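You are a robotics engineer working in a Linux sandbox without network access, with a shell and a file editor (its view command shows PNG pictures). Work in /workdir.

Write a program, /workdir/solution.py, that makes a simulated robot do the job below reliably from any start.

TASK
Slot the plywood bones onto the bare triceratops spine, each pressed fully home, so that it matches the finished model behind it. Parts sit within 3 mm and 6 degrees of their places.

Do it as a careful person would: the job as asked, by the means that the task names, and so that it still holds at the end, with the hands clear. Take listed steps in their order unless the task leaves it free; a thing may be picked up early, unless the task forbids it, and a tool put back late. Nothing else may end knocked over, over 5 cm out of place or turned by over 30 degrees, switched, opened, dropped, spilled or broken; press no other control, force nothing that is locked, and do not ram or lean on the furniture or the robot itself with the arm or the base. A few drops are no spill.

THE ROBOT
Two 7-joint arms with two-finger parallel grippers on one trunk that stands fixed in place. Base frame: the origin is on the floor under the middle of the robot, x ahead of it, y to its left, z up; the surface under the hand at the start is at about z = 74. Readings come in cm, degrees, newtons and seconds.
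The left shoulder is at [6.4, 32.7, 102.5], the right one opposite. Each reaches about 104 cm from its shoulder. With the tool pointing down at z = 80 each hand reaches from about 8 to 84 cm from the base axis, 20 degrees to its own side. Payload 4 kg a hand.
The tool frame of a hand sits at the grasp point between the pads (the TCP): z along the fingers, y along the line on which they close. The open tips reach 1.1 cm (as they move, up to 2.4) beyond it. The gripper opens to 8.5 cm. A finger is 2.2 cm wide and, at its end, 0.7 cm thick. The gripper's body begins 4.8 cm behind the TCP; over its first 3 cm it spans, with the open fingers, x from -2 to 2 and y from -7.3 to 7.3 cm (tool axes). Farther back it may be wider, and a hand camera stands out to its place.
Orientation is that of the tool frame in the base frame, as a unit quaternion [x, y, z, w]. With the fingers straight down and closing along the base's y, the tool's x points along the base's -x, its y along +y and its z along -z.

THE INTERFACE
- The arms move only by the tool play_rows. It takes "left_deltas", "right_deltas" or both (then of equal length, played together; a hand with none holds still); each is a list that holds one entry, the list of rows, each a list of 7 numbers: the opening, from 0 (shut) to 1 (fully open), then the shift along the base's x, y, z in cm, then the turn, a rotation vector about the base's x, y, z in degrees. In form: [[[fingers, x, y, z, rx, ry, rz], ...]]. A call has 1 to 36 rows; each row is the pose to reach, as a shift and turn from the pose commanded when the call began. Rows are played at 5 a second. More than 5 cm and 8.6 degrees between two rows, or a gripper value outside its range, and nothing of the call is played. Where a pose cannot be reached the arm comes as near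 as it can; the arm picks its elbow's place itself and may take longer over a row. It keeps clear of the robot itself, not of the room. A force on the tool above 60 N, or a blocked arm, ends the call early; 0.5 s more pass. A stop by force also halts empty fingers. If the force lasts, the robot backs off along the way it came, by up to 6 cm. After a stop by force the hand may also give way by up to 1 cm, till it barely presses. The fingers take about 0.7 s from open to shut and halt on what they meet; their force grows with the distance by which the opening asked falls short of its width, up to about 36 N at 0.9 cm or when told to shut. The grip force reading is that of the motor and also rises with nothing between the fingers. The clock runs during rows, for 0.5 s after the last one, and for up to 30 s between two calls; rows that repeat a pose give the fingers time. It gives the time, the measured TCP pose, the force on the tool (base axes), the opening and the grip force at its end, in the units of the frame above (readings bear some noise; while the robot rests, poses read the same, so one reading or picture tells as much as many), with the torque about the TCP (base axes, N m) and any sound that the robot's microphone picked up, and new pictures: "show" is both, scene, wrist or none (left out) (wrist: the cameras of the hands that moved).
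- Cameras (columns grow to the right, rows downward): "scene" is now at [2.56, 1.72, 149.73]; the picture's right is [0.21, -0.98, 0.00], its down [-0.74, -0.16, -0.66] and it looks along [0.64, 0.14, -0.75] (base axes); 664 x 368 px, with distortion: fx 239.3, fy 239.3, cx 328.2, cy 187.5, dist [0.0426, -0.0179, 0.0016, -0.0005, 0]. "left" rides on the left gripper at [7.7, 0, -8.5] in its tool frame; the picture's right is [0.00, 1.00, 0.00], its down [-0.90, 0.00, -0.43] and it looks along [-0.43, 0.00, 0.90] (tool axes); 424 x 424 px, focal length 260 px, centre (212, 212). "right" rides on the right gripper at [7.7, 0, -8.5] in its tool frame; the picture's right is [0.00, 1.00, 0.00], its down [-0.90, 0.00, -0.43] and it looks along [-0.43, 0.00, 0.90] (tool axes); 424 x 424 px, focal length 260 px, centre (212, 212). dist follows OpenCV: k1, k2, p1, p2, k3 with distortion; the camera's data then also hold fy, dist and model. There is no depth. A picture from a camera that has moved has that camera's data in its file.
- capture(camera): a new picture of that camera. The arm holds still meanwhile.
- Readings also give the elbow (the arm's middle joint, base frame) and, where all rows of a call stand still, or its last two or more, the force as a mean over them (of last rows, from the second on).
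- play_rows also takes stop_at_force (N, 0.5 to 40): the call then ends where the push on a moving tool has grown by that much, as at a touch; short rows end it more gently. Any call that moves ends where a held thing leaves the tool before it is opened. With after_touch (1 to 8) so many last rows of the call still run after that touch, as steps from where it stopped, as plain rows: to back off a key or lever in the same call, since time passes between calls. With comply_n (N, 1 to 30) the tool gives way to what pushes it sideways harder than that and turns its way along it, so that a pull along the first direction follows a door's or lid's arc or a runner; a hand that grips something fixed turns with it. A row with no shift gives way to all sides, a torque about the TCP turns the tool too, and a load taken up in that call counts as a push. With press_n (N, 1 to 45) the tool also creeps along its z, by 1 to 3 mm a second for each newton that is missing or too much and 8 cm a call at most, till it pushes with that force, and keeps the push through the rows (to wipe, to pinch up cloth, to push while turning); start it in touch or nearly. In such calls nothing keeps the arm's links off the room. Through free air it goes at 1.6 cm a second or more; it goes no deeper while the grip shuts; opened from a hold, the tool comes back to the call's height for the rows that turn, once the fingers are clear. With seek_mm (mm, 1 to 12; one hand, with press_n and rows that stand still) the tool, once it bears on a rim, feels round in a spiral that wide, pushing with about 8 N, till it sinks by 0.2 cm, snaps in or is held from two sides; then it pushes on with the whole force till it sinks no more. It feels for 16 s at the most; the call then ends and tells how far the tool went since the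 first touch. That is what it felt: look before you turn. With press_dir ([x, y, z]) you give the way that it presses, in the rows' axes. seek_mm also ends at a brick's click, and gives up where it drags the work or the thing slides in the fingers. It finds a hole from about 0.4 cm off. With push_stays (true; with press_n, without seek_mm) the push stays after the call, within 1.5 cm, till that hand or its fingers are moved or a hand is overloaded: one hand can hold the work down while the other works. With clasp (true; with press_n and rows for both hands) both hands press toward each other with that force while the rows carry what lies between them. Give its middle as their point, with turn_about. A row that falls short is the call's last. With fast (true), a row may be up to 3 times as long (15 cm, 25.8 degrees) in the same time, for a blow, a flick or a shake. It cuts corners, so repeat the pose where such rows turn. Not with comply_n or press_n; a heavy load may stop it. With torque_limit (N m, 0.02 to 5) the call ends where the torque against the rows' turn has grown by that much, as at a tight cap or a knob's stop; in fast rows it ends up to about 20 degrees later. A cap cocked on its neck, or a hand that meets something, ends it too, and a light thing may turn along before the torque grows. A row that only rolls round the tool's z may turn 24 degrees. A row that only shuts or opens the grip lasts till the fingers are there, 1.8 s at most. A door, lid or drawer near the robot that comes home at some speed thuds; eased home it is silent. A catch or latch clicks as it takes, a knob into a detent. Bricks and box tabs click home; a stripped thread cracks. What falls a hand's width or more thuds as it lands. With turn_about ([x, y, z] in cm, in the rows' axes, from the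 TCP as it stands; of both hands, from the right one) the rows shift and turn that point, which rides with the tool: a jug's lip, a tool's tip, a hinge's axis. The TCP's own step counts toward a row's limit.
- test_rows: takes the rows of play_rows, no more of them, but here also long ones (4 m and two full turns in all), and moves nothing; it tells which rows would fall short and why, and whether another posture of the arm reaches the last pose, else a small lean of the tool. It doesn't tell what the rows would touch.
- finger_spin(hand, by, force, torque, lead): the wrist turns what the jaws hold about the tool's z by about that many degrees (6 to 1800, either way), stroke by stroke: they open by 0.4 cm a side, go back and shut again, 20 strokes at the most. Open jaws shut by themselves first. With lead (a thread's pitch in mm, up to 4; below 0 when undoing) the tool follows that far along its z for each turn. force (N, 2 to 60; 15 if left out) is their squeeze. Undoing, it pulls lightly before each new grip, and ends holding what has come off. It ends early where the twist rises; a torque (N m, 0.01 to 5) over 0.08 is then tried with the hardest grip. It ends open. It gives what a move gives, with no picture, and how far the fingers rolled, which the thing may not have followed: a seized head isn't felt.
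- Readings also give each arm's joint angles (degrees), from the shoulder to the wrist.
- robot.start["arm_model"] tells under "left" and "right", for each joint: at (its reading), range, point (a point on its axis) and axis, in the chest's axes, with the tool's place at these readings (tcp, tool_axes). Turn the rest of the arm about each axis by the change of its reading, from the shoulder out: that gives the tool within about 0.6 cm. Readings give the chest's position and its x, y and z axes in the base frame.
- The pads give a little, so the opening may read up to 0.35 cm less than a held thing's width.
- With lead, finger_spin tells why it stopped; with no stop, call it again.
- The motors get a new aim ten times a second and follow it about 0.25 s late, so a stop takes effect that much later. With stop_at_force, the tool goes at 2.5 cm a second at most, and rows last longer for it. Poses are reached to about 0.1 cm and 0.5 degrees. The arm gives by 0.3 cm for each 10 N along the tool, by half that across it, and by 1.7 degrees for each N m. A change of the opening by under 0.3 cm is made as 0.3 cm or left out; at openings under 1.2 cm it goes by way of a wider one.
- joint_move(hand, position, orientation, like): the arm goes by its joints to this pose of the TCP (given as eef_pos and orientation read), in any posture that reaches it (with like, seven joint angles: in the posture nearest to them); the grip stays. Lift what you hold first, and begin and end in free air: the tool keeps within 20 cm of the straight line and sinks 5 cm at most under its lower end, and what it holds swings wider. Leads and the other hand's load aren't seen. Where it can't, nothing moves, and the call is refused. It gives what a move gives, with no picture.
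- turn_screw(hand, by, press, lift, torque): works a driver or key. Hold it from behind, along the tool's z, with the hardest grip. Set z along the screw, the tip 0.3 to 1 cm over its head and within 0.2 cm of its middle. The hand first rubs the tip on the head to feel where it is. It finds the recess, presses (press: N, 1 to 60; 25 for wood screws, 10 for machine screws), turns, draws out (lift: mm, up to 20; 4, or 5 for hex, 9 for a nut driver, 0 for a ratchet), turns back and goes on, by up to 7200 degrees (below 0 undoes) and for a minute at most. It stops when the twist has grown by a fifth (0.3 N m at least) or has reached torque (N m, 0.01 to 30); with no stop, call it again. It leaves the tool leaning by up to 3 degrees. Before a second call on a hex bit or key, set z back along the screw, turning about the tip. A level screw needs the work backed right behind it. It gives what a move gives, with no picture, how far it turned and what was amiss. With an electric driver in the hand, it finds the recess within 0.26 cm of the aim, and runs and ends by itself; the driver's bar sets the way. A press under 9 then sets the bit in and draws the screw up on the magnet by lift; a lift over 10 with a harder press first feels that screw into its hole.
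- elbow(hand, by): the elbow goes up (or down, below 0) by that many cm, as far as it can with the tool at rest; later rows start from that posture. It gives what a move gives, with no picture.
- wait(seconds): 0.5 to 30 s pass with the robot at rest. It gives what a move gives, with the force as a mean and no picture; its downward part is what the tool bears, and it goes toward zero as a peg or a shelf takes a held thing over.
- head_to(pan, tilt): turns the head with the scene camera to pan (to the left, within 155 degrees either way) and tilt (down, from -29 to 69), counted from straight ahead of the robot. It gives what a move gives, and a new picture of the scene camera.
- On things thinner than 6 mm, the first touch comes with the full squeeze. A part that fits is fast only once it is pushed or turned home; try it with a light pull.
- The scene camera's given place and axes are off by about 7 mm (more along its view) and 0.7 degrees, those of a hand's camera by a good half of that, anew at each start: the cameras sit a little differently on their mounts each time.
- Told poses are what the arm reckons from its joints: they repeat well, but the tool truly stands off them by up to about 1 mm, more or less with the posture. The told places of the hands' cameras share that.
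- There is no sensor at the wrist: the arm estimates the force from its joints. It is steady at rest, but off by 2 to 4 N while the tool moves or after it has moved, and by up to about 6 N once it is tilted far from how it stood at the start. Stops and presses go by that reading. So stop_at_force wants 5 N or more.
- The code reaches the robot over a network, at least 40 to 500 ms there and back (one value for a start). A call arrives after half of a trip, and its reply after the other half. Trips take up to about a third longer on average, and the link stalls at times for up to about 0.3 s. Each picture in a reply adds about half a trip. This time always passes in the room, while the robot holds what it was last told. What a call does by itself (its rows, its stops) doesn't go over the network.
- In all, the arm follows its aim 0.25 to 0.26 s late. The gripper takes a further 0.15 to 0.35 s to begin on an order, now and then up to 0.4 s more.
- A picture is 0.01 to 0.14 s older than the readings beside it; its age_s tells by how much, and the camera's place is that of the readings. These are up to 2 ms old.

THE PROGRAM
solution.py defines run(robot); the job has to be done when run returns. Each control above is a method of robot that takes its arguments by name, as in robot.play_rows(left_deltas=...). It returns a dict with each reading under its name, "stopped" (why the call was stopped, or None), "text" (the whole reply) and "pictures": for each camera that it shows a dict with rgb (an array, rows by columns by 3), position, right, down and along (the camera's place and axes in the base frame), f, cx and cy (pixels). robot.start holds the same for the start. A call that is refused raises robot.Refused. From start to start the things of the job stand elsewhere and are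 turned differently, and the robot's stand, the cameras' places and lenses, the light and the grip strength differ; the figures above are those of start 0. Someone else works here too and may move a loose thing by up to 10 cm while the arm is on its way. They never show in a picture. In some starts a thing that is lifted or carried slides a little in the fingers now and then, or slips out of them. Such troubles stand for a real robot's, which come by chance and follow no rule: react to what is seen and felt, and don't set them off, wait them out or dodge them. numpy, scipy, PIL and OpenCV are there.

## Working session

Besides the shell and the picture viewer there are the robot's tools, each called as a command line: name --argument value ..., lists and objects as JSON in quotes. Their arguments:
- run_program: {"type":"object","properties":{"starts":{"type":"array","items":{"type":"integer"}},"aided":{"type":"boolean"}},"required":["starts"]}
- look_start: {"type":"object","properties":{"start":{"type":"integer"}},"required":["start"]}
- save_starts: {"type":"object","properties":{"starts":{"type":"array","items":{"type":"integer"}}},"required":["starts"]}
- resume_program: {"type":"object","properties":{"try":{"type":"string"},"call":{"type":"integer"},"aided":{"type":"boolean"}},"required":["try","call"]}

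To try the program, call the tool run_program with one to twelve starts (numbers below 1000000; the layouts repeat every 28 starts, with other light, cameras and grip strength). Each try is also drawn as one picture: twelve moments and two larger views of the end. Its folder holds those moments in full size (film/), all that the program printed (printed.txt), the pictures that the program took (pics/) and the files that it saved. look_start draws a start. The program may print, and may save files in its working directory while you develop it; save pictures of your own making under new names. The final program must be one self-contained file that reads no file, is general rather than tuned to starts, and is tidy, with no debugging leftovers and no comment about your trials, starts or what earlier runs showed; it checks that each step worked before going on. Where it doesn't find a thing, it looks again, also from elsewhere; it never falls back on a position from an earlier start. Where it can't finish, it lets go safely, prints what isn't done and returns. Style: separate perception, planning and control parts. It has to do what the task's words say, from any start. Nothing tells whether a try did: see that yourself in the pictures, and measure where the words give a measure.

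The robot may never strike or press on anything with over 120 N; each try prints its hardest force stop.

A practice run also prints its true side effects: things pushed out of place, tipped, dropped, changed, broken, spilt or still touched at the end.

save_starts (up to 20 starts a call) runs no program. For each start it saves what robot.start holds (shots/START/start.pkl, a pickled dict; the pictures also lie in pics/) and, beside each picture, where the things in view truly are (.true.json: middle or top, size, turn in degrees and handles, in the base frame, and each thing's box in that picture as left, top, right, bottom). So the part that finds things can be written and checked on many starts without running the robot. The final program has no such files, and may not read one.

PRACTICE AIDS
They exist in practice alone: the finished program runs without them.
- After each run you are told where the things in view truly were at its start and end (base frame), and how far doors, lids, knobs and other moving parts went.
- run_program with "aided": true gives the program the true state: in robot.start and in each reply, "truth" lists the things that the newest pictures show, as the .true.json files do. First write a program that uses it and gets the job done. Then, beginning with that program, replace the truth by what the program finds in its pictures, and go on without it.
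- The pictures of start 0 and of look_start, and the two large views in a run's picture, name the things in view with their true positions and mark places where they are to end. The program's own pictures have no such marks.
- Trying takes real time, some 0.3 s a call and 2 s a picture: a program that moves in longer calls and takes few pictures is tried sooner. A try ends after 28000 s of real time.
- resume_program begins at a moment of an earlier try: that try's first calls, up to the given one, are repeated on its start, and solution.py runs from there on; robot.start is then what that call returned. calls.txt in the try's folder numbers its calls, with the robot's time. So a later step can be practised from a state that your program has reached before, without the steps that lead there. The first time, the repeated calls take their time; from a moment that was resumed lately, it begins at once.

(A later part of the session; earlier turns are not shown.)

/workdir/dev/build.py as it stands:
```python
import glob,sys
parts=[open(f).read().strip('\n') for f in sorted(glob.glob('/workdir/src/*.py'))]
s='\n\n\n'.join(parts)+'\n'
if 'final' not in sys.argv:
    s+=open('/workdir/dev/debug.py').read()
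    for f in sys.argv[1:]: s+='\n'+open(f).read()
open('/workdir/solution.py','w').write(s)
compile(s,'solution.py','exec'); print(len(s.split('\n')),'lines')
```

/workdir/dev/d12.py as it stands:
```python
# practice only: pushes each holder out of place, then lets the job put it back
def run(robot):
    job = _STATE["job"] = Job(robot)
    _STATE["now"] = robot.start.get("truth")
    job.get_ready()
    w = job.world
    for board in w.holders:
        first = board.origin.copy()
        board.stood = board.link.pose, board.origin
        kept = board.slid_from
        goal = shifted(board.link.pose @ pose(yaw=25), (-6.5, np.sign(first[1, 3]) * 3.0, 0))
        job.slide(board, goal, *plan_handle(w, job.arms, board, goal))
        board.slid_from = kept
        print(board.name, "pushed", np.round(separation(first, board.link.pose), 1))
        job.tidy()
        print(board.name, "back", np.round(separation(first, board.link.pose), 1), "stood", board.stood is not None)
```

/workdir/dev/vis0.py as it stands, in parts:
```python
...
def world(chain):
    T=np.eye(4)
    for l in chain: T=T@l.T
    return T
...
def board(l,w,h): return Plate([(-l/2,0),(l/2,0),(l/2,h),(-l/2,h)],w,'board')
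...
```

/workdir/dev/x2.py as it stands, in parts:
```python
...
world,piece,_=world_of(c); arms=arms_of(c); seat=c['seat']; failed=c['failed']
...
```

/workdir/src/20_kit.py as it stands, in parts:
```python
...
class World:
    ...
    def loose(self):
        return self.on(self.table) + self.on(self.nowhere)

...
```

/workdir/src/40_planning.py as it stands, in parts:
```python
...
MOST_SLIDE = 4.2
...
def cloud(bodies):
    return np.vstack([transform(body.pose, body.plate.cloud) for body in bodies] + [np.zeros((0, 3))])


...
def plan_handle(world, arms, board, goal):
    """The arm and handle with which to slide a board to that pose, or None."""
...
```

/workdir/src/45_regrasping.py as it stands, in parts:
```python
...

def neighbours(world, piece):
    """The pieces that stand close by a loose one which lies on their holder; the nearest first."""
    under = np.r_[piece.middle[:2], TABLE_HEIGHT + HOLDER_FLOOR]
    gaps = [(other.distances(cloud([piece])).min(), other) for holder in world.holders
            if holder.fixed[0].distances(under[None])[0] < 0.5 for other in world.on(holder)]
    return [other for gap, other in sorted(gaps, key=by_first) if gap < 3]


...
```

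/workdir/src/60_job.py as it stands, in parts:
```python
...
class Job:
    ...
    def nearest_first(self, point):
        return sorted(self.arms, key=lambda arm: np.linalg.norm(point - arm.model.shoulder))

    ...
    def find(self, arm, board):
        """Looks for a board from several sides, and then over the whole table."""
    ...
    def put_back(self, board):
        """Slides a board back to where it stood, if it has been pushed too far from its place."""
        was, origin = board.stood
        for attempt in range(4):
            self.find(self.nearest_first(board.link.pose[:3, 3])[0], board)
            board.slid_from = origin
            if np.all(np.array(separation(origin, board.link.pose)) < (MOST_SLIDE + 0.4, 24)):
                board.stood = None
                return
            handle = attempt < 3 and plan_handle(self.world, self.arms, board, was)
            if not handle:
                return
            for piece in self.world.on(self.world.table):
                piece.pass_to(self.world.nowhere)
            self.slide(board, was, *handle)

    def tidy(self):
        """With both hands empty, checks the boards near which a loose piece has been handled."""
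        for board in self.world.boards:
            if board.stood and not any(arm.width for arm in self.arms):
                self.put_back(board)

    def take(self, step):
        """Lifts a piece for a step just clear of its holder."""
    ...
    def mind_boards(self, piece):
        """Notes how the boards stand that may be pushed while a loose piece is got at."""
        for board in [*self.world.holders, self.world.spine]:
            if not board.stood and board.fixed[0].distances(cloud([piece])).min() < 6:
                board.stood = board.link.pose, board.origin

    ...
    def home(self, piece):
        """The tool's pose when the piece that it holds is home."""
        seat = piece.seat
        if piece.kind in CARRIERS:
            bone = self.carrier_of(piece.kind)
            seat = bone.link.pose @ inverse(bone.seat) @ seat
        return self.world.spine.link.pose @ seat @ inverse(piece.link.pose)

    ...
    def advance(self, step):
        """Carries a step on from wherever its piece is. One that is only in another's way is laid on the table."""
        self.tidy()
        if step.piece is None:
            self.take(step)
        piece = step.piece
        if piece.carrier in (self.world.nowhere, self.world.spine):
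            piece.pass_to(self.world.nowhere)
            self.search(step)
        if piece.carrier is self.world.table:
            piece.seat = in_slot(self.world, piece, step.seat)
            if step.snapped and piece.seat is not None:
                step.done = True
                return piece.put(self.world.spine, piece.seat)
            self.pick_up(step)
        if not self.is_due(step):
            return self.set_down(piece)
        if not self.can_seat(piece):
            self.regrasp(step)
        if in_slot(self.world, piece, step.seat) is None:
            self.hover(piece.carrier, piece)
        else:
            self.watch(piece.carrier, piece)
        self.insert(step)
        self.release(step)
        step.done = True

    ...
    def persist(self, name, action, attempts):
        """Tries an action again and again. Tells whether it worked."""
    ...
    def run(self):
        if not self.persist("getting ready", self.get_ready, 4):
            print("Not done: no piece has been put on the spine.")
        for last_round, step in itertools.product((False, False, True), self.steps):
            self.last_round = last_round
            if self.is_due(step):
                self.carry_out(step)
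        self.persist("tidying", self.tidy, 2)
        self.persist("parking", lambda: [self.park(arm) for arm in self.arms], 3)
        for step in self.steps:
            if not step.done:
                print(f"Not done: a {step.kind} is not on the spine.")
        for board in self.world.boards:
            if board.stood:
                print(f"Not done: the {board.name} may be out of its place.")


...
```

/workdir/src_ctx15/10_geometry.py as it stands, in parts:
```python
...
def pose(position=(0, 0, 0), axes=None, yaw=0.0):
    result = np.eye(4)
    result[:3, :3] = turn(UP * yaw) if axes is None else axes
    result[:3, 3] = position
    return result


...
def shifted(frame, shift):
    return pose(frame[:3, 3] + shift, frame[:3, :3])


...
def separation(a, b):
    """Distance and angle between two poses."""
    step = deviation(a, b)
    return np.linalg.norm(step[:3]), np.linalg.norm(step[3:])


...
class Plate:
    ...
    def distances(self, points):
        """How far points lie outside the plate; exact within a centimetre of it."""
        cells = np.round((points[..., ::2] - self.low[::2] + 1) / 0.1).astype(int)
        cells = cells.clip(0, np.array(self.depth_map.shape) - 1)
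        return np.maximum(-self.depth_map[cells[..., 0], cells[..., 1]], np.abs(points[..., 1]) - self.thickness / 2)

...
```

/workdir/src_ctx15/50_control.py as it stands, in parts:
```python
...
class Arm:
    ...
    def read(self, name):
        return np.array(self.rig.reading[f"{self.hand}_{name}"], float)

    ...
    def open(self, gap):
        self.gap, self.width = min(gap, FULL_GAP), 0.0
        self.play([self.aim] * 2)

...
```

```bash
cd /workdir; grep -nE "leg holder \[.*ERR|PRINT|DROP|> (slide|put_back|make_way|draw_out|pick_up)|stray |plan_drag|tip " runs/058_start252/trace.txt | sed 's/: */: /' | cut -c1-170 | sed -n 12,90p
```

```text
401: leg holder [ 61.74 -14.58  74.  ] -93.9 ERR [-0.06  0.02] 0.1
413: DROP
418: PRINT hind leg: the piece slipped out of the left hand
434: leg holder [ 61.83 -14.62  73.99] -93.4 ERR [ 0.03 -0.02] 0.6
442: leg holder [ 61.77 -14.64  73.99] -93.4 ERR [-0.03 -0.04] 0.6
450: leg holder [ 61.78 -14.67  73.99] -93.4 ERR [-0.02 -0.07] 0.6
451: > locate_stray  hind leg   
452: stray 0.74 [ 66.79 -16.05  75.42] normal [-0.49 -0.01 -0.87] ERR [-0.01 -0.05  0.02] tilt 90/90
456: > pick_up  hind leg
459: > make_way  hind leg
462: > draw_out  hind leg
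463: > plan_drag   hind leg 
464: right cost -2.3 tip [ 64.98 -20.48  76.87] dir [ 0.   -0.21 -0.98] in [-0.    0.52  2.45] by [-0.52 -2.95  0.  ]
479: PRINT hind leg: it lay where it could not be gripped
488: > put_back  leg holder
496: leg holder [ 61.59 -17.38  73.99] -94.0 ERR [0.09 0.02] 0.0
505: leg holder [ 61.56 -17.41  74.  ] -93.8 ERR [ 0.06 -0.01] 0.2
513: leg holder [ 61.51 -17.42  73.99] -93.9 ERR [ 0.01 -0.02] 0.1
521: leg holder [ 61.49 -17.43  74.  ] -94.0 ERR [-0.01 -0.03] 0.0
522: > locate_stray  hind leg   
523: stray 0.77 [ 67.14 -19.    75.27] normal [-0.42  0.02 -0.91] ERR [ 0.04 -0.1  -0.03] tilt 90/90
527: > pick_up  hind leg
530: > make_way  hind leg
533: > draw_out  hind leg
534: > plan_drag   hind leg 
535: right cost -2.2 tip [ 65.19 -23.28  76.56] dir [ 0.   -0.21 -0.98] in [-0.    0.52  2.45] by [-0.52 -2.95  0.  ]
549: PRINT hind leg: it lay where it could not be gripped
558: > put_back  leg holder
567: leg holder [ 61.24 -18.99  73.99] -96.5 ERR [0.04 0.01] 0.5
576: leg holder [ 61.23 -19.02  74.  ] -96.4 ERR [ 0.03 -0.02] 0.6
584: leg holder [ 61.19 -19.01  73.99] -96.5 ERR [-0.01 -0.01] 0.5
592: leg holder [ 61.18 -19.03  74.  ] -96.5 ERR [-0.02 -0.03] 0.5
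593: > locate_stray  hind leg   
594: stray 0.83 [ 67.21 -20.53  74.31] normal [ 0.03 -0.   -1.  ] ERR [ 0.01 -0.03  0.01] tilt 90/90
598: > pick_up  hind leg
602: > make_way  hind leg
683: > put_back  leg holder
691: leg holder [ 61.1  -18.97  73.99] -96.3 ERR [0.   0.03] 0.7
699: leg holder [ 61.04 -18.98  73.99] -96.2 ERR [-0.06  0.02] 0.8
760: leg holder [ 61.04 -18.95  73.99] -96.5 ERR [0.04 0.05] 0.5
772: DROP
777: PRINT foreleg: the piece slipped out of the right hand
793: leg holder [ 61.11 -18.98  74.  ] -96.5 ERR [0.11 0.02] 0.5
801: leg holder [ 61.03 -19.02  74.  ] -96.4 ERR [ 0.03 -0.02] 0.6
809: leg holder [ 61.01 -19.06  74.01] -96.4 ERR [ 0.01 -0.06] 0.6
810: > locate_stray  foreleg   
811: stray 0.83 [ 64.01 -17.98  76.13] normal [ 0.02 -0.02 -1.  ] ERR [ 0.01 -0.08  0.03] tilt 90/90
815: > pick_up  foreleg
894: > put_back  leg holder
904: leg holder [ 61.03 -18.95  73.99] -96.4 ERR [0.03 0.05] 0.6
1053: DROP
1058: PRINT short rib: the piece slipped out of the left hand
1091: > locate_stray  short rib   
1092: stray 0.45 [67.22 49.3  76.09] normal [-0.84  0.54 -0.05] ERR [ 0.02 -0.1   0.29] tilt 99/118
1105: > locate_stray  short rib   
1106: stray 0.67 [67.03 49.23 75.81] normal [-0.86  0.51  0.  ] ERR [-0.17 -0.17  0.01] tilt 118/118
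1109: > pick_up  short rib
1193: > put_back  bone holder
1313: PRINT done 10 CPU 299 calls 420 t 1240.9
```

```bash
cd /workdir; grep -n "separation(" src/*.py; grep -n -A4 "^def separation" src/10_geometry.py; grep -n "MOST_SLIDE" src/*.py; grep -n -A4 "^def cloud" src/*.py
```

```text
src/10_geometry.py:43:def separation(a, b):
src/35_estimation.py:55:    if any(separation(place, old)[0] < 6 for old in board.not_at):
src/35_estimation.py:65:    return sorted((place, reverse), key=lambda way: separation(board.link.pose, way)[1])
src/35_estimation.py:109:    if separation(was, board.link.pose)[0] > 2:
src/36_strays.py:171:        if not any(np.all(np.array(separation(same, old)) < (1, 22)) for old in kept for same in equivalents(kind, frame)):
src/40_planning.py:141:        if following is None or np.any(np.array(separation(kept[-1], following)) > (stride, 7.5)):
src/40_planning.py:169:        legs = [line_path(arm.model, a, b, pivot) for a, b in zip(stops, stops[1:]) if max(separation(a, b)) > 0.02]
src/40_planning.py:413:        return total + separation(board.origin, goal)[1] / 40
src/45_regrasping.py:258:    return sum(np.exp(-np.sum((np.array(separation(tool, piece.pose @ old)) / (1.5, 20)) ** 2)) for old in failed)
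src/50_control.py:99:        if poses and np.any(np.array(separation(self.tool, poses[-1])) > (0.4, 2.0)):
src/60_job.py:177:        distance, angle = separation(was, board.link.pose)
src/60_job.py:216:            if np.all(np.array(separation(origin, board.link.pose)) < (MOST_SLIDE + 0.4, 24)):
src/60_job.py:497:            if np.all(np.array(separation(was, self.home(piece))) < (2, 20)):
src/60_job.py:517:                change = separation(was, self.home(piece))[0]
src/60_job.py:542:        return seen and np.all(np.array(separation(piece.link.pose, piece.seat)) < tolerance)
43:def separation(a, b):
44-    """Distance and angle between two poses."""
45-    step = deviation(a, b)
46-    return np.linalg.norm(step[:3]), np.linalg.norm(step[3:])
47-
src/40_planning.py:11:MOST_SLIDE = 4.2
src/40_planning.py:373:        goal = shifted(board.origin @ pose(yaw=angle), MOST_SLIDE * turn(UP * direction)[:, 0])
src/60_job.py:216:            if np.all(np.array(separation(origin, board.link.pose)) < (MOST_SLIDE + 0.4, 24)):
src/40_planning.py:109:def cloud(bodies):
src/40_planning.py-110-    return np.vstack([transform(body.pose, body.plate.cloud) for body in bodies] + [np.zeros((0, 3))])
src/40_planning.py-111-
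src/40_planning.py-112-
src/40_planning.py-113-def line_path(model, start, goal, pivot):
```

```bash
cd /workdir; cp -r src src_ctx16a; python3 - <<'EOF'
import re
def sub(path, old, new):
    s = open(path).read()
    assert s.count(old) == 1, (path, old, s.count(old))
    open(path, "w").write(s.replace(old, new))

sub("src/10_geometry.py", """    return np.linalg.norm(step[:3]), np.linalg.norm(step[3:])
""", """    return np.linalg.norm(step[:3]), np.linalg.norm(step[3:])


def within(a, b, distance, angle):
    \"\"\"Whether two poses differ by no more than that.\"\"\"
    return bool(np.all(np.less_equal(separation(a, b), (distance, angle))))
""")
sub("src/36_strays.py", "np.all(np.array(separation(same, old)) < (1, 22))", "within(same, old, 1, 22)")
sub("src/40_planning.py", "np.any(np.array(separation(kept[-1], following)) > (stride, 7.5))", "not within(kept[-1], following, stride, 7.5)")
sub("src/50_control.py", "np.any(np.array(separation(self.tool, poses[-1])) > (0.4, 2.0))", "not within(self.tool, poses[-1], 0.4, 2.0)")
sub("src/60_job.py", """        distance, angle = separation(was, board.link.pose)
        return distance < 1 and angle < 4
""", """        return within(was, board.link.pose, 1, 4)
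""")
sub("src/60_job.py", "np.all(np.array(separation(was, self.home(piece))) < (2, 20))", "within(was, self.home(piece), 2, 20)")
sub("src/60_job.py", "np.all(np.array(separation(piece.link.pose, piece.seat)) < tolerance)", "within(piece.link.pose, piece.seat, *tolerance)")
sub("src/60_job.py", '''        """Slides a board back to where it stood, if it has been pushed too far from its place."""
        was, origin = board.stood
        for attempt in range(4):
            self.find(self.nearest_first(board.link.pose[:3, 3])[0], board)
            board.slid_from = origin
            if np.all(np.array(separation(origin, board.link.pose)) < (MOST_SLIDE + 0.4, 24)):
                board.stood = None
                return
            handle = attempt < 3 and plan_handle(self.world, self.arms, board, was)
            if not handle:
                return
''', '''        """Slides a board back to where it stood, if it has been pushed. Tells whether it is then in its place."""
        was, origin = board.stood
        for attempt in range(4):
            self.find(self.nearest_first(board.link.pose[:3, 3])[0], board)
            board.slid_from = origin
            in_place = within(origin, board.link.pose, MOST_SLIDE + 0.4, 24)
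            pushed = not (in_place and within(was, board.link.pose, 3, 15))
            handle = pushed and attempt < 3 and plan_handle(self.world, self.arms, board, was)
            if not handle:
                return in_place
''')
sub("src/60_job.py", '''            if board.stood and not any(arm.width for arm in self.arms):
                self.put_back(board)
''', '''            if board.stood and not any(arm.width for arm in self.arms):
                if self.put_back(board) and not lie_near(self.world.loose(), board):
                    board.stood = None
''')
sub("src/60_job.py", "board.fixed[0].distances(cloud([piece])).min() < 6:", "lie_near([piece], board):")
sub("src/45_regrasping.py", '''def neighbours(world, piece):
''', '''def lie_near(pieces, board):
    """Whether any of these pieces lies on a board or close by it."""
    return np.any(board.fixed[0].distances(cloud(pieces)) < 6)


def neighbours(world, piece):
''')
EOF
sed -n 205,235p src/60_job.py; python3 - <<'EOF'
s=open('/workdir/dev/d12.py').read()
s=s.replace("goal = shifted(board.link.pose @ pose(yaw=25), (-6.5, np.sign(first[1, 3]) * 3.0, 0))","goal = shifted(board.link.pose @ pose(yaw=5), (-3.5 if board is w.holders[0] else -1.5, np.sign(first[1, 3]) * 1.5, 0))")
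open('/workdir/dev/d14.py','w').write(s)
EOF
python3 dev/build.py dev/d14.py
```

```text
            if slide is None:
                return
            self.slide(*slide)

    def put_back(self, board):
        """Slides a board back to where it stood, if it has been pushed. Tells whether it is then in its place."""
        was, origin = board.stood
        for attempt in range(4):
            self.find(self.nearest_first(board.link.pose[:3, 3])[0], board)
            board.slid_from = origin
            in_place = within(origin, board.link.pose, MOST_SLIDE + 0.4, 24)
            pushed = not (in_place and within(was, board.link.pose, 3, 15))
            handle = pushed and attempt < 3 and plan_handle(self.world, self.arms, board, was)
            if not handle:
                return in_place
            for piece in self.world.on(self.world.table):
                piece.pass_to(self.world.nowhere)
            self.slide(board, was, *handle)

    def tidy(self):
        """With both hands empty, checks the boards near which a loose piece has been handled."""
        for board in self.world.boards:
            if board.stood and not any(arm.width for arm in self.arms):
                if self.put_back(board) and not lie_near(self.world.loose(), board):
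                    board.stood = None

    def take(self, step):
        """Lifts a piece for a step just clear of its holder."""
        self.untwist()
        for attempt in range(4):
            plan = plan_step(self.world, self.arms, step.kind, step.seat)
3098 lines
```

run_program --starts '[252]' --aided true

```text
start 252: the program ran to its end; ended at 208 s after 74 calls; force stops 0; side effects: none; picture: runs/059_start252/film.png
truly, at the start (base frame, cm): dinosaur spine middle [68.0, 10.4, 80.8], turned -164.0 degrees; middle rib middle [66.2, 39.8, 78.1], turned 160.0 degrees; long rib middle [70.5, 38.9, 78.9], turned 160.0 degrees; short rib middle [62.0, 41.3, 77.4], turned 160.0 degrees; brown hip bone middle [67.2, 30.0, 77.3], turned 160.0 degrees; green hind leg middle [64.5, -10.8, 79.6], turned -94.0 degrees; green hind leg middle [64.0, -18.8, 79.6], turned -94.0 degrees; yellow shoulder bone middle [63.1, 31.5, 77.3], turned 160.0 degrees; blue foreleg middle [59.6, -10.4, 79.3], turned -94.0 degrees; blue foreleg middle [59.0, -18.4, 79.3], turned -94.0 degrees; orange frill middle [58.8, 32.5, 77.7], turned 160.0 degrees; leg holder middle [61.8, -14.6, 74.9], turned -94.0 degrees; bone holder middle [64.5, 35.2, 74.9], turned -110.0 degrees
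truly, at the end (base frame, cm): dinosaur spine middle [64.3, 10.6, 80.8], turned -164.0 degrees; middle rib middle [66.0, 39.8, 78.1], turned 160.0 degrees; long rib middle [70.4, 38.9, 78.9], turned 160.0 degrees; short rib middle [61.9, 41.3, 77.4], turned 160.0 degrees; brown hip bone middle [67.2, 30.0, 77.3], turned 160.0 degrees; green hind leg middle [62.9, -11.9, 79.6], turned -89.0 degrees; green hind leg middle [62.9, -19.9, 79.6], turned -90.0 degrees; yellow shoulder bone middle [63.1, 31.6, 77.3], turned 160.0 degrees; blue foreleg middle [57.9, -12.0, 79.3], turned -89.0 degrees; blue foreleg middle [58.0, -20.0, 79.3], turned -89.0 degrees; orange frill middle [58.7, 32.5, 77.7], turned 160.0 degrees; leg holder middle [60.4, -15.9, 74.9], turned -89.0 degrees; bone holder middle [64.4, 35.3, 74.9], turned -110.0 degrees
bone holder pushed [3.7 4.4]
bone holder back [0.1 0.2] stood False
leg holder pushed [2.  4.4]
leg holder back [1.9 4.4] stood False
```

```bash
cd /workdir; python3 - <<'EOF'
p="src/60_job.py"
s=open(p).read()
old="""        self.tidy()
        if step.piece is None:"""
assert s.count(old)==1
s=s.replace(old,"""        self.persist("tidying", self.tidy, 2)
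        if step.piece is None:""")
open(p,"w").write(s)
EOF
python3 dev/build.py final; awk 'length>124' solution.py; python3 -m pyflakes solution.py 2>&1 | head; grep -nE "open\(|pickle|truth|_STATE|import " solution.py | grep -v "\.open(" ; cp solution.py final_run060.py; rm -rf src_ctx16; cp -r src src_ctx16
```

```text
2858 lines
python3.13: No module named pyflakes
5:import copy
6:import functools
7:import itertools
8:import operator
10:import cv2
11:import numpy as np
12:from scipy.ndimage import gaussian_filter, map_coordinates
13:from scipy.spatial import ConvexHull, cKDTree
14:from scipy.spatial.transform import Rotation
2141:    def open(self, gap):
```

run_program --starts '[269,270,271,272,273,274,275,276,277,278,279,280]'

```text
start 269: the program ran to its end; ended at 711 s after 241 calls; force stops 0; side effects: none; picture: runs/060_start269/film.png
truly, at the start (base frame, cm): dinosaur spine middle [51.6, -4.2, 80.8], turned -26.0 degrees; middle rib middle [54.2, 37.0, 78.1], turned -170.0 degrees; long rib middle [58.4, 38.5, 78.9], turned -170.0 degrees; short rib middle [49.8, 36.2, 77.4], turned -170.0 degrees; brown hip bone middle [60.1, 29.1, 77.3], turned -170.0 degrees; green hind leg middle [56.3, -32.3, 79.6], turned -120.0 degrees; green hind leg middle [52.2, -39.2, 79.6], turned -120.0 degrees; yellow shoulder bone middle [55.7, 28.4, 77.3], turned -170.0 degrees; blue foreleg middle [52.0, -29.8, 79.3], turned -120.0 degrees; blue foreleg middle [47.9, -36.7, 79.3], turned -120.0 degrees; orange frill middle [51.5, 27.1, 77.7], turned -170.0 degrees; bone holder middle [55.0, 32.3, 74.9], turned -80.0 degrees; leg holder middle [52.1, -34.5, 74.9], turned -120.0 degrees; finished model middle [91.3, 0.4, 90.6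], turned -115.0 degrees
truly, at the end (base frame, cm): dinosaur spine middle [51.7, -4.2, 80.8], turned -26.0 degrees; middle rib middle [48.5, -2.7, 85.4], turned 154.0 degrees; long rib middle [51.0, -3.9, 84.6], turned -25.0 degrees; short rib middle [53.5, -5.1, 85.8], turned 154.0 degrees; brown hip bone middle [45.9, -1.5, 86.1], turned 154.0 degrees; green hind leg middle [43.6, -4.3, 81.8], turned -26.0 degrees; green hind leg middle [46.7, 2.0, 81.8], turned -26.0 degrees; yellow shoulder bone middle [56.0, -6.3, 85.6], turned 155.0 degrees; blue foreleg middle [55.4, -9.9, 81.4], turned -25.0 degrees; blue foreleg middle [58.4, -3.6, 81.4], turned -25.0 degrees; orange frill middle [59.1, -7.8, 86.1], turned 154.0 degrees; leg holder middle [52.0, -34.4, 74.9], turned -120.0 degrees; bone holder middle [55.0, 32.3, 74.9], turned -80.0 degrees

start 270: the program ran to its end; ended at 656 s after 252 calls; force stops 0; side effects: none; picture: runs/060_start270/film.png
truly, at the start (base frame, cm): dinosaur spine middle [57.2, -15.2, 80.8], turned -155.0 degrees; middle rib middle [60.2, 17.8, 78.1], turned -153.0 degrees; long rib middle [63.8, 20.5, 78.9], turned -153.0 degrees; short rib middle [56.3, 15.8, 77.4], turned -153.0 degrees; brown hip bone middle [68.2, 12.0, 77.3], turned -153.0 degrees; green hind leg middle [64.7, -37.5, 79.6], turned -117.0 degrees; green hind leg middle [61.0, -44.6, 79.6], turned -117.0 degrees; yellow shoulder bone middle [64.3, 10.0, 77.3], turned -153.0 degrees; blue foreleg middle [60.2, -35.2, 79.3], turned -117.0 degrees; blue foreleg middle [56.6, -42.3, 79.3], turned -117.0 degrees; orange frill middle [60.6, 7.5, 77.7], turned -153.0 degrees; leg holder middle [60.6, -39.8, 74.9], turned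 -117.0 degrees
truly, at the end (base frame, cm): dinosaur spine middle [57.2, -15.2, 80.8], turned -155.0 degrees; middle rib middle [60.4, -13.7, 85.4], turned -155.0 degrees; long rib middle [57.9, -14.8, 84.6], turned -155.0 degrees; short rib middle [55.3, -16.0, 85.8], turned -155.0 degrees; brown hip bone middle [62.9, -12.5, 86.1], turned -155.0 degrees; green hind leg middle [62.2, -9.0, 81.8], turned -155.0 degrees; green hind leg middle [65.2, -15.3, 81.8], turned -155.0 degrees; yellow shoulder bone middle [52.8, -17.2, 85.6], turned -155.0 degrees; blue foreleg middle [50.4, -14.5, 81.4], turned -155.0 degrees; blue foreleg middle [53.4, -20.8, 81.4], turned -155.0 degrees; orange frill middle [49.7, -18.7, 86.1], turned -155.0 degrees; leg holder middle [60.4, -39.8, 74.9], turned -118.0 degrees

start 271: the program ran to its end; ended at 724 s after 247 calls; force stops 0; side effects: none; picture: runs/060_start271/film.png
truly, at the start (base frame, cm): dinosaur spine middle [68.0, -2.4, 80.8], turned -128.0 degrees; middle rib middle [69.8, 36.4, 78.1], turned 162.0 degrees; long rib middle [74.2, 35.7, 78.9], turned 162.0 degrees; short rib middle [65.6, 37.7, 77.4], turned 162.0 degrees; brown hip bone middle [71.3, 26.7, 77.3], turned 162.0 degrees; green hind leg middle [59.4, -26.7, 79.6], turned -91.0 degrees; green hind leg middle [59.3, -34.7, 79.6], turned -91.0 degrees; yellow shoulder bone middle [67.1, 28.0, 77.3], turned 162.0 degrees; blue foreleg middle [54.4, -26.6, 79.3], turned -91.0 degrees; blue foreleg middle [54.3, -34.6, 79.3], turned -91.0 degrees; orange frill middle [62.8, 28.9, 77.7], turned 162.0 degrees; leg holder middle [56.8, -30.6, 74.9], turned -91.0 degrees; bone holder middle [68.4, 31.8, 74.9], turned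 -108.0 degrees
truly, at the end (base frame, cm): dinosaur spine middle [68.0, -2.4, 80.8], turned -128.0 degrees; middle rib middle [70.2, 0.4, 85.4], turned 53.0 degrees; long rib middle [68.5, -1.8, 84.6], turned 52.0 degrees; short rib middle [66.8, -4.0, 85.8], turned 52.0 degrees; brown hip bone middle [71.9, 2.6, 86.1], turned 53.0 degrees; green hind leg middle [75.2, 1.2, 81.8], turned -127.0 degrees; green hind leg middle [69.6, 5.4, 81.8], turned -127.0 degrees; yellow shoulder bone middle [65.1, -6.3, 85.6], turned 53.0 degrees; blue foreleg middle [61.7, -4.9, 81.4], turned -127.0 degrees; blue foreleg middle [67.3, -9.2, 81.4], turned -127.0 degrees; orange frill middle [63.0, -9.0, 86.1], turned 53.0 degrees; leg holder middle [56.7, -30.6, 74.9], turned -91.0 degrees

start 272: the program ran to its end; ended at 785 s after 265 calls; force stops 0; side effects: none; picture: runs/060_start272/film.png
truly, at the start (base frame, cm): dinosaur spine middle [65.3, 0.4, 80.8], turned -102.0 degrees; middle rib middle [60.4, 37.3, 78.1], turned 154.0 degrees; long rib middle [64.7, 36.0, 78.9], turned 154.0 degrees; short rib middle [56.4, 39.2, 77.4], turned 154.0 degrees; brown hip bone middle [60.5, 27.4, 77.3], turned 154.0 degrees; green hind leg middle [76.2, -30.7, 79.6], turned -108.0 degrees; green hind leg middle [73.7, -38.3, 79.6], turned -108.0 degrees; yellow shoulder bone middle [56.6, 29.4, 77.3], turned 154.0 degrees; blue foreleg middle [71.5, -29.1, 79.3], turned -108.0 degrees; blue foreleg middle [69.0, -36.7, 79.3], turned -108.0 degrees; orange frill middle [52.4, 30.8, 77.7], turned 154.0 degrees; bone holder middle [58.3, 33.0, 74.9], turned -116.0 degrees
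truly, at the end (base frame, cm): dinosaur spine middle [65.3, 0.4, 80.8], turned -102.0 degrees; middle rib middle [66.0, 3.8, 85.4], turned 78.0 degrees; long rib middle [65.4, 1.1, 84.6], turned 78.0 degrees; short rib middle [64.8, -1.6, 85.8], turned 78.0 degrees; brown hip bone middle [66.6, 6.6, 86.1], turned 78.0 degrees; green hind leg middle [63.4, 8.1, 81.8], turned -102.0 degrees; green hind leg middle [70.2, 6.7, 81.8], turned -102.0 degrees; yellow shoulder bone middle [64.2, -4.4, 85.6], turned 78.0 degrees; blue foreleg middle [60.6, -4.6, 81.4], turned -102.0 degrees; blue foreleg middle [67.5, -6.1, 81.4], turned -102.0 degrees; orange frill middle [63.5, -7.7, 86.1], turned 78.0 degrees; bone holder middle [58.3, 32.9, 74.9], turned -116.0 degrees

start 273: the program ran to its end; ended at 714 s after 243 calls; force stops 0; side effects: none; picture: runs/060_start273/film.png
truly, at the start (base frame, cm): dinosaur spine middle [62.6, -4.7, 80.8], turned 99.0 degrees; middle rib middle [72.2, 29.7, 78.1], turned 180.0 degrees; long rib middle [76.6, 30.4, 78.9], turned 180.0 degrees; short rib middle [67.8, 29.7, 77.4], turned 180.0 degrees; brown hip bone middle [76.5, 20.9, 77.3], turned 180.0 degrees; green hind leg middle [66.7, -30.8, 79.6], turned -114.0 degrees; green hind leg middle [63.4, -38.1, 79.6], turned -114.0 degrees; yellow shoulder bone middle [72.1, 20.9, 77.3], turned 180.0 degrees; blue foreleg middle [62.1, -28.7, 79.3], turned -114.0 degrees; blue foreleg middle [58.9, -36.1, 79.3], turned -114.0 degrees; orange frill middle [67.7, 20.4, 77.7], turned 180.0 degrees; leg holder middle [62.8, -33.4, 74.9], turned -114.0 degrees
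truly, at the end (base frame, cm): dinosaur spine middle [62.6, -4.7, 80.8], turned 99.0 degrees; middle rib middle [63.1, -8.2, 85.4], turned -81.0 degrees; long rib middle [62.7, -5.4, 84.6], turned -81.0 degrees; short rib middle [62.3, -2.7, 85.8], turned -81.0 degrees; brown hip bone middle [63.6, -11.0, 86.1], turned -81.0 degrees; green hind leg middle [67.2, -11.3, 81.8], turned 99.0 degrees; green hind leg middle [60.3, -12.3, 81.8], turned 99.0 degrees; yellow shoulder bone middle [61.9, 0.1, 85.6], turned -81.0 degrees; blue foreleg middle [65.2, 1.6, 81.4], turned 99.0 degrees; blue foreleg middle [58.3, 0.5, 81.4], turned 99.0 degrees; orange frill middle [61.3, 3.5, 86.1], turned -81.0 degrees; leg holder middle [62.6, -33.3, 74.9], turned -113.0 degrees

start 274: the program ran to its end; ended at 678 s after 237 calls; force stops 0; side effects: none; picture: runs/060_start274/film.png
truly, at the start (base frame, cm): dinosaur spine middle [51.9, 10.3, 80.8], turned -123.0 degrees; middle rib middle [53.0, 45.7, 78.1], turned 155.0 degrees; long rib middle [57.3, 44.5, 78.9], turned 155.0 degrees; short rib middle [49.1, 47.6, 77.4], turned 155.0 degrees; brown hip bone middle [53.3, 35.9, 77.3], turned 155.0 degrees; green hind leg middle [60.4, -21.8, 79.6], turned -124.0 degrees; green hind leg middle [55.9, -28.5, 79.6], turned -124.0 degrees; yellow shoulder bone middle [49.3, 37.8, 77.3], turned 155.0 degrees; blue foreleg middle [56.3, -19.0, 79.3], turned -124.0 degrees; blue foreleg middle [51.8, -25.6, 79.3], turned -124.0 degrees; orange frill middle [45.1, 39.2, 77.7], turned 155.0 degrees; bone holder middle [51.0, 41.4, 74.9], turned -115.0 degrees; leg holder middle [56.1, -23.7, 74.9], turned -124.0 degrees
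truly, at the end (base frame, cm): dinosaur spine middle [51.9, 10.3, 80.8], turned -123.0 degrees; middle rib middle [53.8, 13.3, 85.4], turned 57.0 degrees; long rib middle [52.3, 10.9, 84.6], turned 57.0 degrees; short rib middle [50.8, 8.6, 85.8], turned 57.0 degrees; brown hip bone middle [55.3, 15.6, 86.1], turned 57.0 degrees; green hind leg middle [52.8, 18.2, 81.8], turned -123.0 degrees; green hind leg middle [58.7, 14.4, 81.8], turned -123.0 degrees; yellow shoulder bone middle [49.3, 6.2, 85.6], turned 57.0 degrees; blue foreleg middle [45.8, 7.3, 81.4], turned -123.0 degrees; blue foreleg middle [51.7, 3.5, 81.4], turned -123.0 degrees; orange frill middle [47.4, 3.3, 86.1], turned 57.0 degrees; bone holder middle [51.0, 41.4, 74.9], turned -115.0 degrees

start 275: the program ran to its end; ended at 739 s after 263 calls; force stops 0; side effects: none; picture: runs/060_start275/film.png
truly, at the start (base frame, cm): dinosaur spine middle [69.1, 0.8, 80.8], turned 82.0 degrees; middle rib middle [74.9, 39.6, 78.1], turned 149.0 degrees; long rib middle [79.0, 37.9, 78.9], turned 149.0 degrees; short rib middle [71.1, 41.9, 77.4], turned 149.0 degrees; brown hip bone middle [74.1, 29.8, 77.3], turned 149.0 degrees; green hind leg middle [74.8, -28.3, 79.6], turned -111.0 degrees; green hind leg middle [71.9, -35.8, 79.6], turned -111.0 degrees; yellow shoulder bone middle [70.3, 32.1, 77.3], turned 149.0 degrees; blue foreleg middle [70.2, -26.5, 79.3], turned -111.0 degrees; blue foreleg middle [67.2, -33.9, 79.3], turned -111.0 degrees; orange frill middle [66.3, 33.9, 77.7], turned 149.0 degrees
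truly, at the end (base frame, cm): dinosaur spine middle [65.4, -1.0, 80.8], turned 62.0 degrees; middle rib middle [63.7, -4.1, 85.4], turned 62.0 degrees; long rib middle [65.0, -1.6, 84.6], turned 62.0 degrees; short rib middle [66.3, 0.9, 85.8], turned 62.0 degrees; brown hip bone middle [62.4, -6.6, 86.1], turned 62.0 degrees; green hind leg middle [65.0, -9.0, 81.8], turned 62.0 degrees; green hind leg middle [58.9, -5.7, 81.8], turned 62.0 degrees; yellow shoulder bone middle [67.7, 3.3, 85.6], turned 62.0 degrees; blue foreleg middle [71.2, 2.5, 81.4], turned 62.0 degrees; blue foreleg middle [65.0, 5.8, 81.4], turned 62.0 degrees; orange frill middle [69.3, 6.3, 86.1], turned 62.0 degrees

start 276: the program ran to its end; ended at 758 s after 287 calls; force stops 0; side effects: none; picture: runs/060_start276/film.png
truly, at the start (base frame, cm): dinosaur spine middle [61.1, -3.7, 80.8], turned 143.0 degrees; middle rib middle [52.5, 28.3, 78.1], turned -147.0 degrees; long rib middle [55.8, 31.3, 78.9], turned -147.0 degrees; short rib middle [48.8, 25.9, 77.4], turned -147.0 degrees; brown hip bone middle [61.0, 23.2, 77.3], turned -147.0 degrees; green hind leg middle [59.1, -29.2, 79.6], turned -114.0 degrees; green hind leg middle [55.9, -36.4, 79.6], turned -114.0 degrees; yellow shoulder bone middle [57.3, 20.9, 77.3], turned -147.0 degrees; blue foreleg middle [54.6, -27.1, 79.3], turned -114.0 degrees; blue foreleg middle [51.3, -34.4, 79.3], turned -114.0 degrees; orange frill middle [53.8, 18.1, 77.7], turned -147.0 degrees; bone holder middle [55.1, 24.3, 74.9], turned -57.0 degrees; leg holder middle [55.2, -31.7, 74.9], turned -114.0 degrees
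truly, at the end (base frame, cm): dinosaur spine middle [57.7, -1.9, 80.8], turned 143.0 degrees; middle rib middle [60.5, -4.0, 85.4], turned 143.0 degrees; long rib middle [58.3, -2.3, 84.6], turned 143.0 degrees; short rib middle [56.0, -0.6, 85.8], turned 143.0 degrees; brown hip bone middle [62.7, -5.7, 86.1], turned 143.0 degrees; green hind leg middle [65.5, -3.4, 81.8], turned 143.0 degrees; green hind leg middle [61.3, -9.0, 81.8], turned 143.0 degrees; yellow shoulder bone middle [53.8, 1.1, 85.6], turned 143.0 degrees; blue foreleg middle [55.2, 4.4, 81.4], turned 143.0 degrees; blue foreleg middle [50.9, -1.1, 81.4], turned 143.0 degrees; orange frill middle [51.1, 3.2, 86.1], turned 143.0 degrees; leg holder middle [55.3, -31.8, 74.9], turned -114.0 degrees
middle rib: the grasp does not suit its seat

start 277: the program ran to its end; ended at 598 s after 240 calls; force stops 0; side effects: none; picture: runs/060_start277/film.png
truly, at the start (base frame, cm): dinosaur spine middle [48.3, -6.2, 80.8], turned 174.0 degrees; middle rib middle [57.1, 23.1, 78.1], turned -161.0 degrees; long rib middle [61.0, 25.1, 78.9], turned -161.0 degrees; short rib middle [52.9, 21.6, 77.4], turned -161.0 degrees; brown hip bone middle [64.1, 16.1, 77.3], turned -161.0 degrees; green hind leg middle [56.7, -32.4, 79.6], turned -90.0 degrees; green hind leg middle [56.8, -40.4, 79.6], turned -90.0 degrees; yellow shoulder bone middle [59.9, 14.7, 77.3], turned -161.0 degrees; blue foreleg middle [51.7, -32.5, 79.3], turned -90.0 degrees; blue foreleg middle [51.8, -40.5, 79.3], turned -90.0 degrees; orange frill middle [55.9, 12.8, 77.7], turned -161.0 degrees; leg holder middle [54.3, -36.4, 74.9], turned -90.0 degrees; bone holder middle [58.6, 18.5,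 74.9], turned -71.0 degrees
truly, at the end (base frame, cm): dinosaur spine middle [48.3, -6.2, 80.8], turned 174.0 degrees; middle rib middle [51.9, -6.6, 85.4], turned 174.0 degrees; long rib middle [49.1, -6.3, 84.6], turned 174.0 degrees; short rib middle [46.3, -6.0, 85.8], turned 174.0 degrees; brown hip bone middle [54.6, -6.9, 86.1], turned 174.0 degrees; green hind leg middle [55.1, -10.4, 81.8], turned 174.0 degrees; green hind leg middle [55.8, -3.5, 81.8], turned 174.0 degrees; yellow shoulder bone middle [43.5, -5.7, 85.6], turned 174.0 degrees; blue foreleg middle [42.2, -9.1, 81.4], turned 174.0 degrees; blue foreleg middle [42.9, -2.1, 81.4], turned 174.0 degrees; orange frill middle [40.1, -5.3, 86.1], turned 174.0 degrees; leg holder middle [54.1, -36.4, 74.9], turned -90.0 degrees

start 278: the program ran to its end; ended at 670 s after 255 calls; force stops 0; side effects: none; picture: runs/060_start278/film.png
truly, at the start (base frame, cm): dinosaur spine middle [69.4, 3.7, 80.8], turned -153.0 degrees; middle rib middle [50.3, 35.9, 78.1], turned -143.0 degrees; long rib middle [53.4, 39.1, 78.9], turned -143.0 degrees; short rib middle [46.8, 33.3, 77.4], turned -143.0 degrees; brown hip bone middle [59.1, 31.4, 77.3], turned -143.0 degrees; green hind leg middle [63.6, -22.5, 79.6], turned -59.0 degrees; green hind leg middle [67.7, -29.3, 79.6], turned -59.0 degrees; yellow shoulder bone middle [55.6, 28.8, 77.3], turned -143.0 degrees; blue foreleg middle [59.3, -25.0, 79.3], turned -59.0 degrees; blue foreleg middle [63.4, -31.9, 79.3], turned -59.0 degrees; orange frill middle [52.4, 25.8, 77.7], turned -143.0 degrees; bone holder middle [53.2, 32.0, 74.9], turned -53.0 degrees; leg holder middle [63.5, -27.1, 74.9], turned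 -59.0 degrees
truly, at the end (base frame, cm): dinosaur spine middle [66.2, 2.0, 80.8], turned -152.0 degrees; middle rib middle [69.3, 3.7, 85.4], turned -152.0 degrees; long rib middle [66.8, 2.4, 84.6], turned -152.0 degrees; short rib middle [64.3, 1.1, 85.8], turned -152.0 degrees; brown hip bone middle [71.8, 5.0, 86.1], turned -152.0 degrees; green hind leg middle [74.2, 2.3, 81.8], turned -153.0 degrees; green hind leg middle [70.9, 8.5, 81.8], turned -152.0 degrees; yellow shoulder bone middle [61.9, -0.2, 85.6], turned -152.0 degrees; blue foreleg middle [62.6, -3.7, 81.4], turned -153.0 degrees; blue foreleg middle [59.4, 2.5, 81.4], turned -152.0 degrees; orange frill middle [58.8, -1.8, 86.1], turned -152.0 degrees; bone holder middle [53.2, 32.1, 74.9], turned -53.0 degrees

start 279: the program ran to its end; ended at 702 s after 253 calls; force stops 0; side effects: none; picture: runs/060_start279/film.png
truly, at the start (base frame, cm): dinosaur spine middle [68.5, 3.4, 80.8], turned 35.0 degrees; middle rib middle [67.1, 42.8, 78.1], turned -152.0 degrees; long rib middle [70.7, 45.5, 78.9], turned -152.0 degrees; short rib middle [63.2, 40.7, 77.4], turned -152.0 degrees; brown hip bone middle [75.1, 37.1, 77.3], turned -152.0 degrees; green hind leg middle [68.5, -25.9, 79.6], turned -93.0 degrees; green hind leg middle [68.1, -33.9, 79.6], turned -93.0 degrees; yellow shoulder bone middle [71.2, 35.0, 77.3], turned -152.0 degrees; blue foreleg middle [63.5, -25.7, 79.3], turned -93.0 degrees; blue foreleg middle [63.1, -33.7, 79.3], turned -93.0 degrees; orange frill middle [67.6, 32.5, 77.7], turned -152.0 degrees; leg holder middle [65.8, -29.8, 74.9], turned -93.0 degrees; bone holder middle [69.4, 38.6, 74.9], turned -62.0 degrees
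truly, at the end (base frame, cm): dinosaur spine middle [65.4, 1.7, 80.8], turned 35.0 degrees; middle rib middle [62.4, -0.3, 85.4], turned -145.0 degrees; long rib middle [64.7, 1.3, 84.6], turned -145.0 degrees; short rib middle [67.0, 2.9, 85.8], turned -145.0 degrees; brown hip bone middle [60.2, -1.9, 86.1], turned -145.0 degrees; green hind leg middle [61.5, -5.3, 81.8], turned 35.0 degrees; green hind leg middle [57.4, 0.4, 81.8], turned 35.0 degrees; yellow shoulder bone middle [69.3, 4.5, 85.6], turned -145.0 degrees; blue foreleg middle [72.1, 2.2, 81.4], turned 35.0 degrees; blue foreleg middle [68.1, 7.9, 81.4], turned 35.0 degrees; orange frill middle [72.1, 6.4, 86.1], turned -145.0 degrees

start 280: the program ran to its end; ended at 681 s after 258 calls; force stops 0; side effects: none; picture: runs/060_start280/film.png
truly, at the start (base frame, cm): dinosaur spine middle [68.0, 10.4, 80.8], turned -164.0 degrees; middle rib middle [66.2, 39.8, 78.1], turned 160.0 degrees; long rib middle [70.5, 38.9, 78.9], turned 160.0 degrees; short rib middle [62.0, 41.3, 77.4], turned 160.0 degrees; brown hip bone middle [67.2, 30.0, 77.3], turned 160.0 degrees; green hind leg middle [64.5, -10.8, 79.6], turned -94.0 degrees; green hind leg middle [64.0, -18.8, 79.6], turned -94.0 degrees; yellow shoulder bone middle [63.1, 31.5, 77.3], turned 160.0 degrees; blue foreleg middle [59.6, -10.4, 79.3], turned -94.0 degrees; blue foreleg middle [59.0, -18.4, 79.3], turned -94.0 degrees; orange frill middle [58.8, 32.5, 77.7], turned 160.0 degrees; bone holder middle [64.5, 35.2, 74.9], turned -110.0 degrees; leg holder middle [61.8, -14.6, 74.9], turned -94.0 degrees
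truly, at the end (base frame, cm): dinosaur spine middle [64.1, 10.6, 80.8], turned -164.0 degrees; middle rib middle [67.6, 11.6, 85.4], turned 17.0 degrees; long rib middle [64.9, 10.8, 84.6], turned 16.0 degrees; short rib middle [62.2, 10.0, 85.8], turned 16.0 degrees; brown hip bone middle [70.2, 12.3, 86.1], turned 16.0 degrees; green hind leg middle [70.1, 15.9, 81.8], turned -164.0 degrees; green hind leg middle [72.0, 9.2, 81.8], turned -164.0 degrees; yellow shoulder bone middle [59.5, 9.2, 85.6], turned 16.0 degrees; blue foreleg middle [57.6, 12.3, 81.4], turned -164.0 degrees; blue foreleg middle [59.5, 5.6, 81.4], turned -164.0 degrees; orange frill middle [56.2, 8.3, 86.1], turned 16.0 degrees
```

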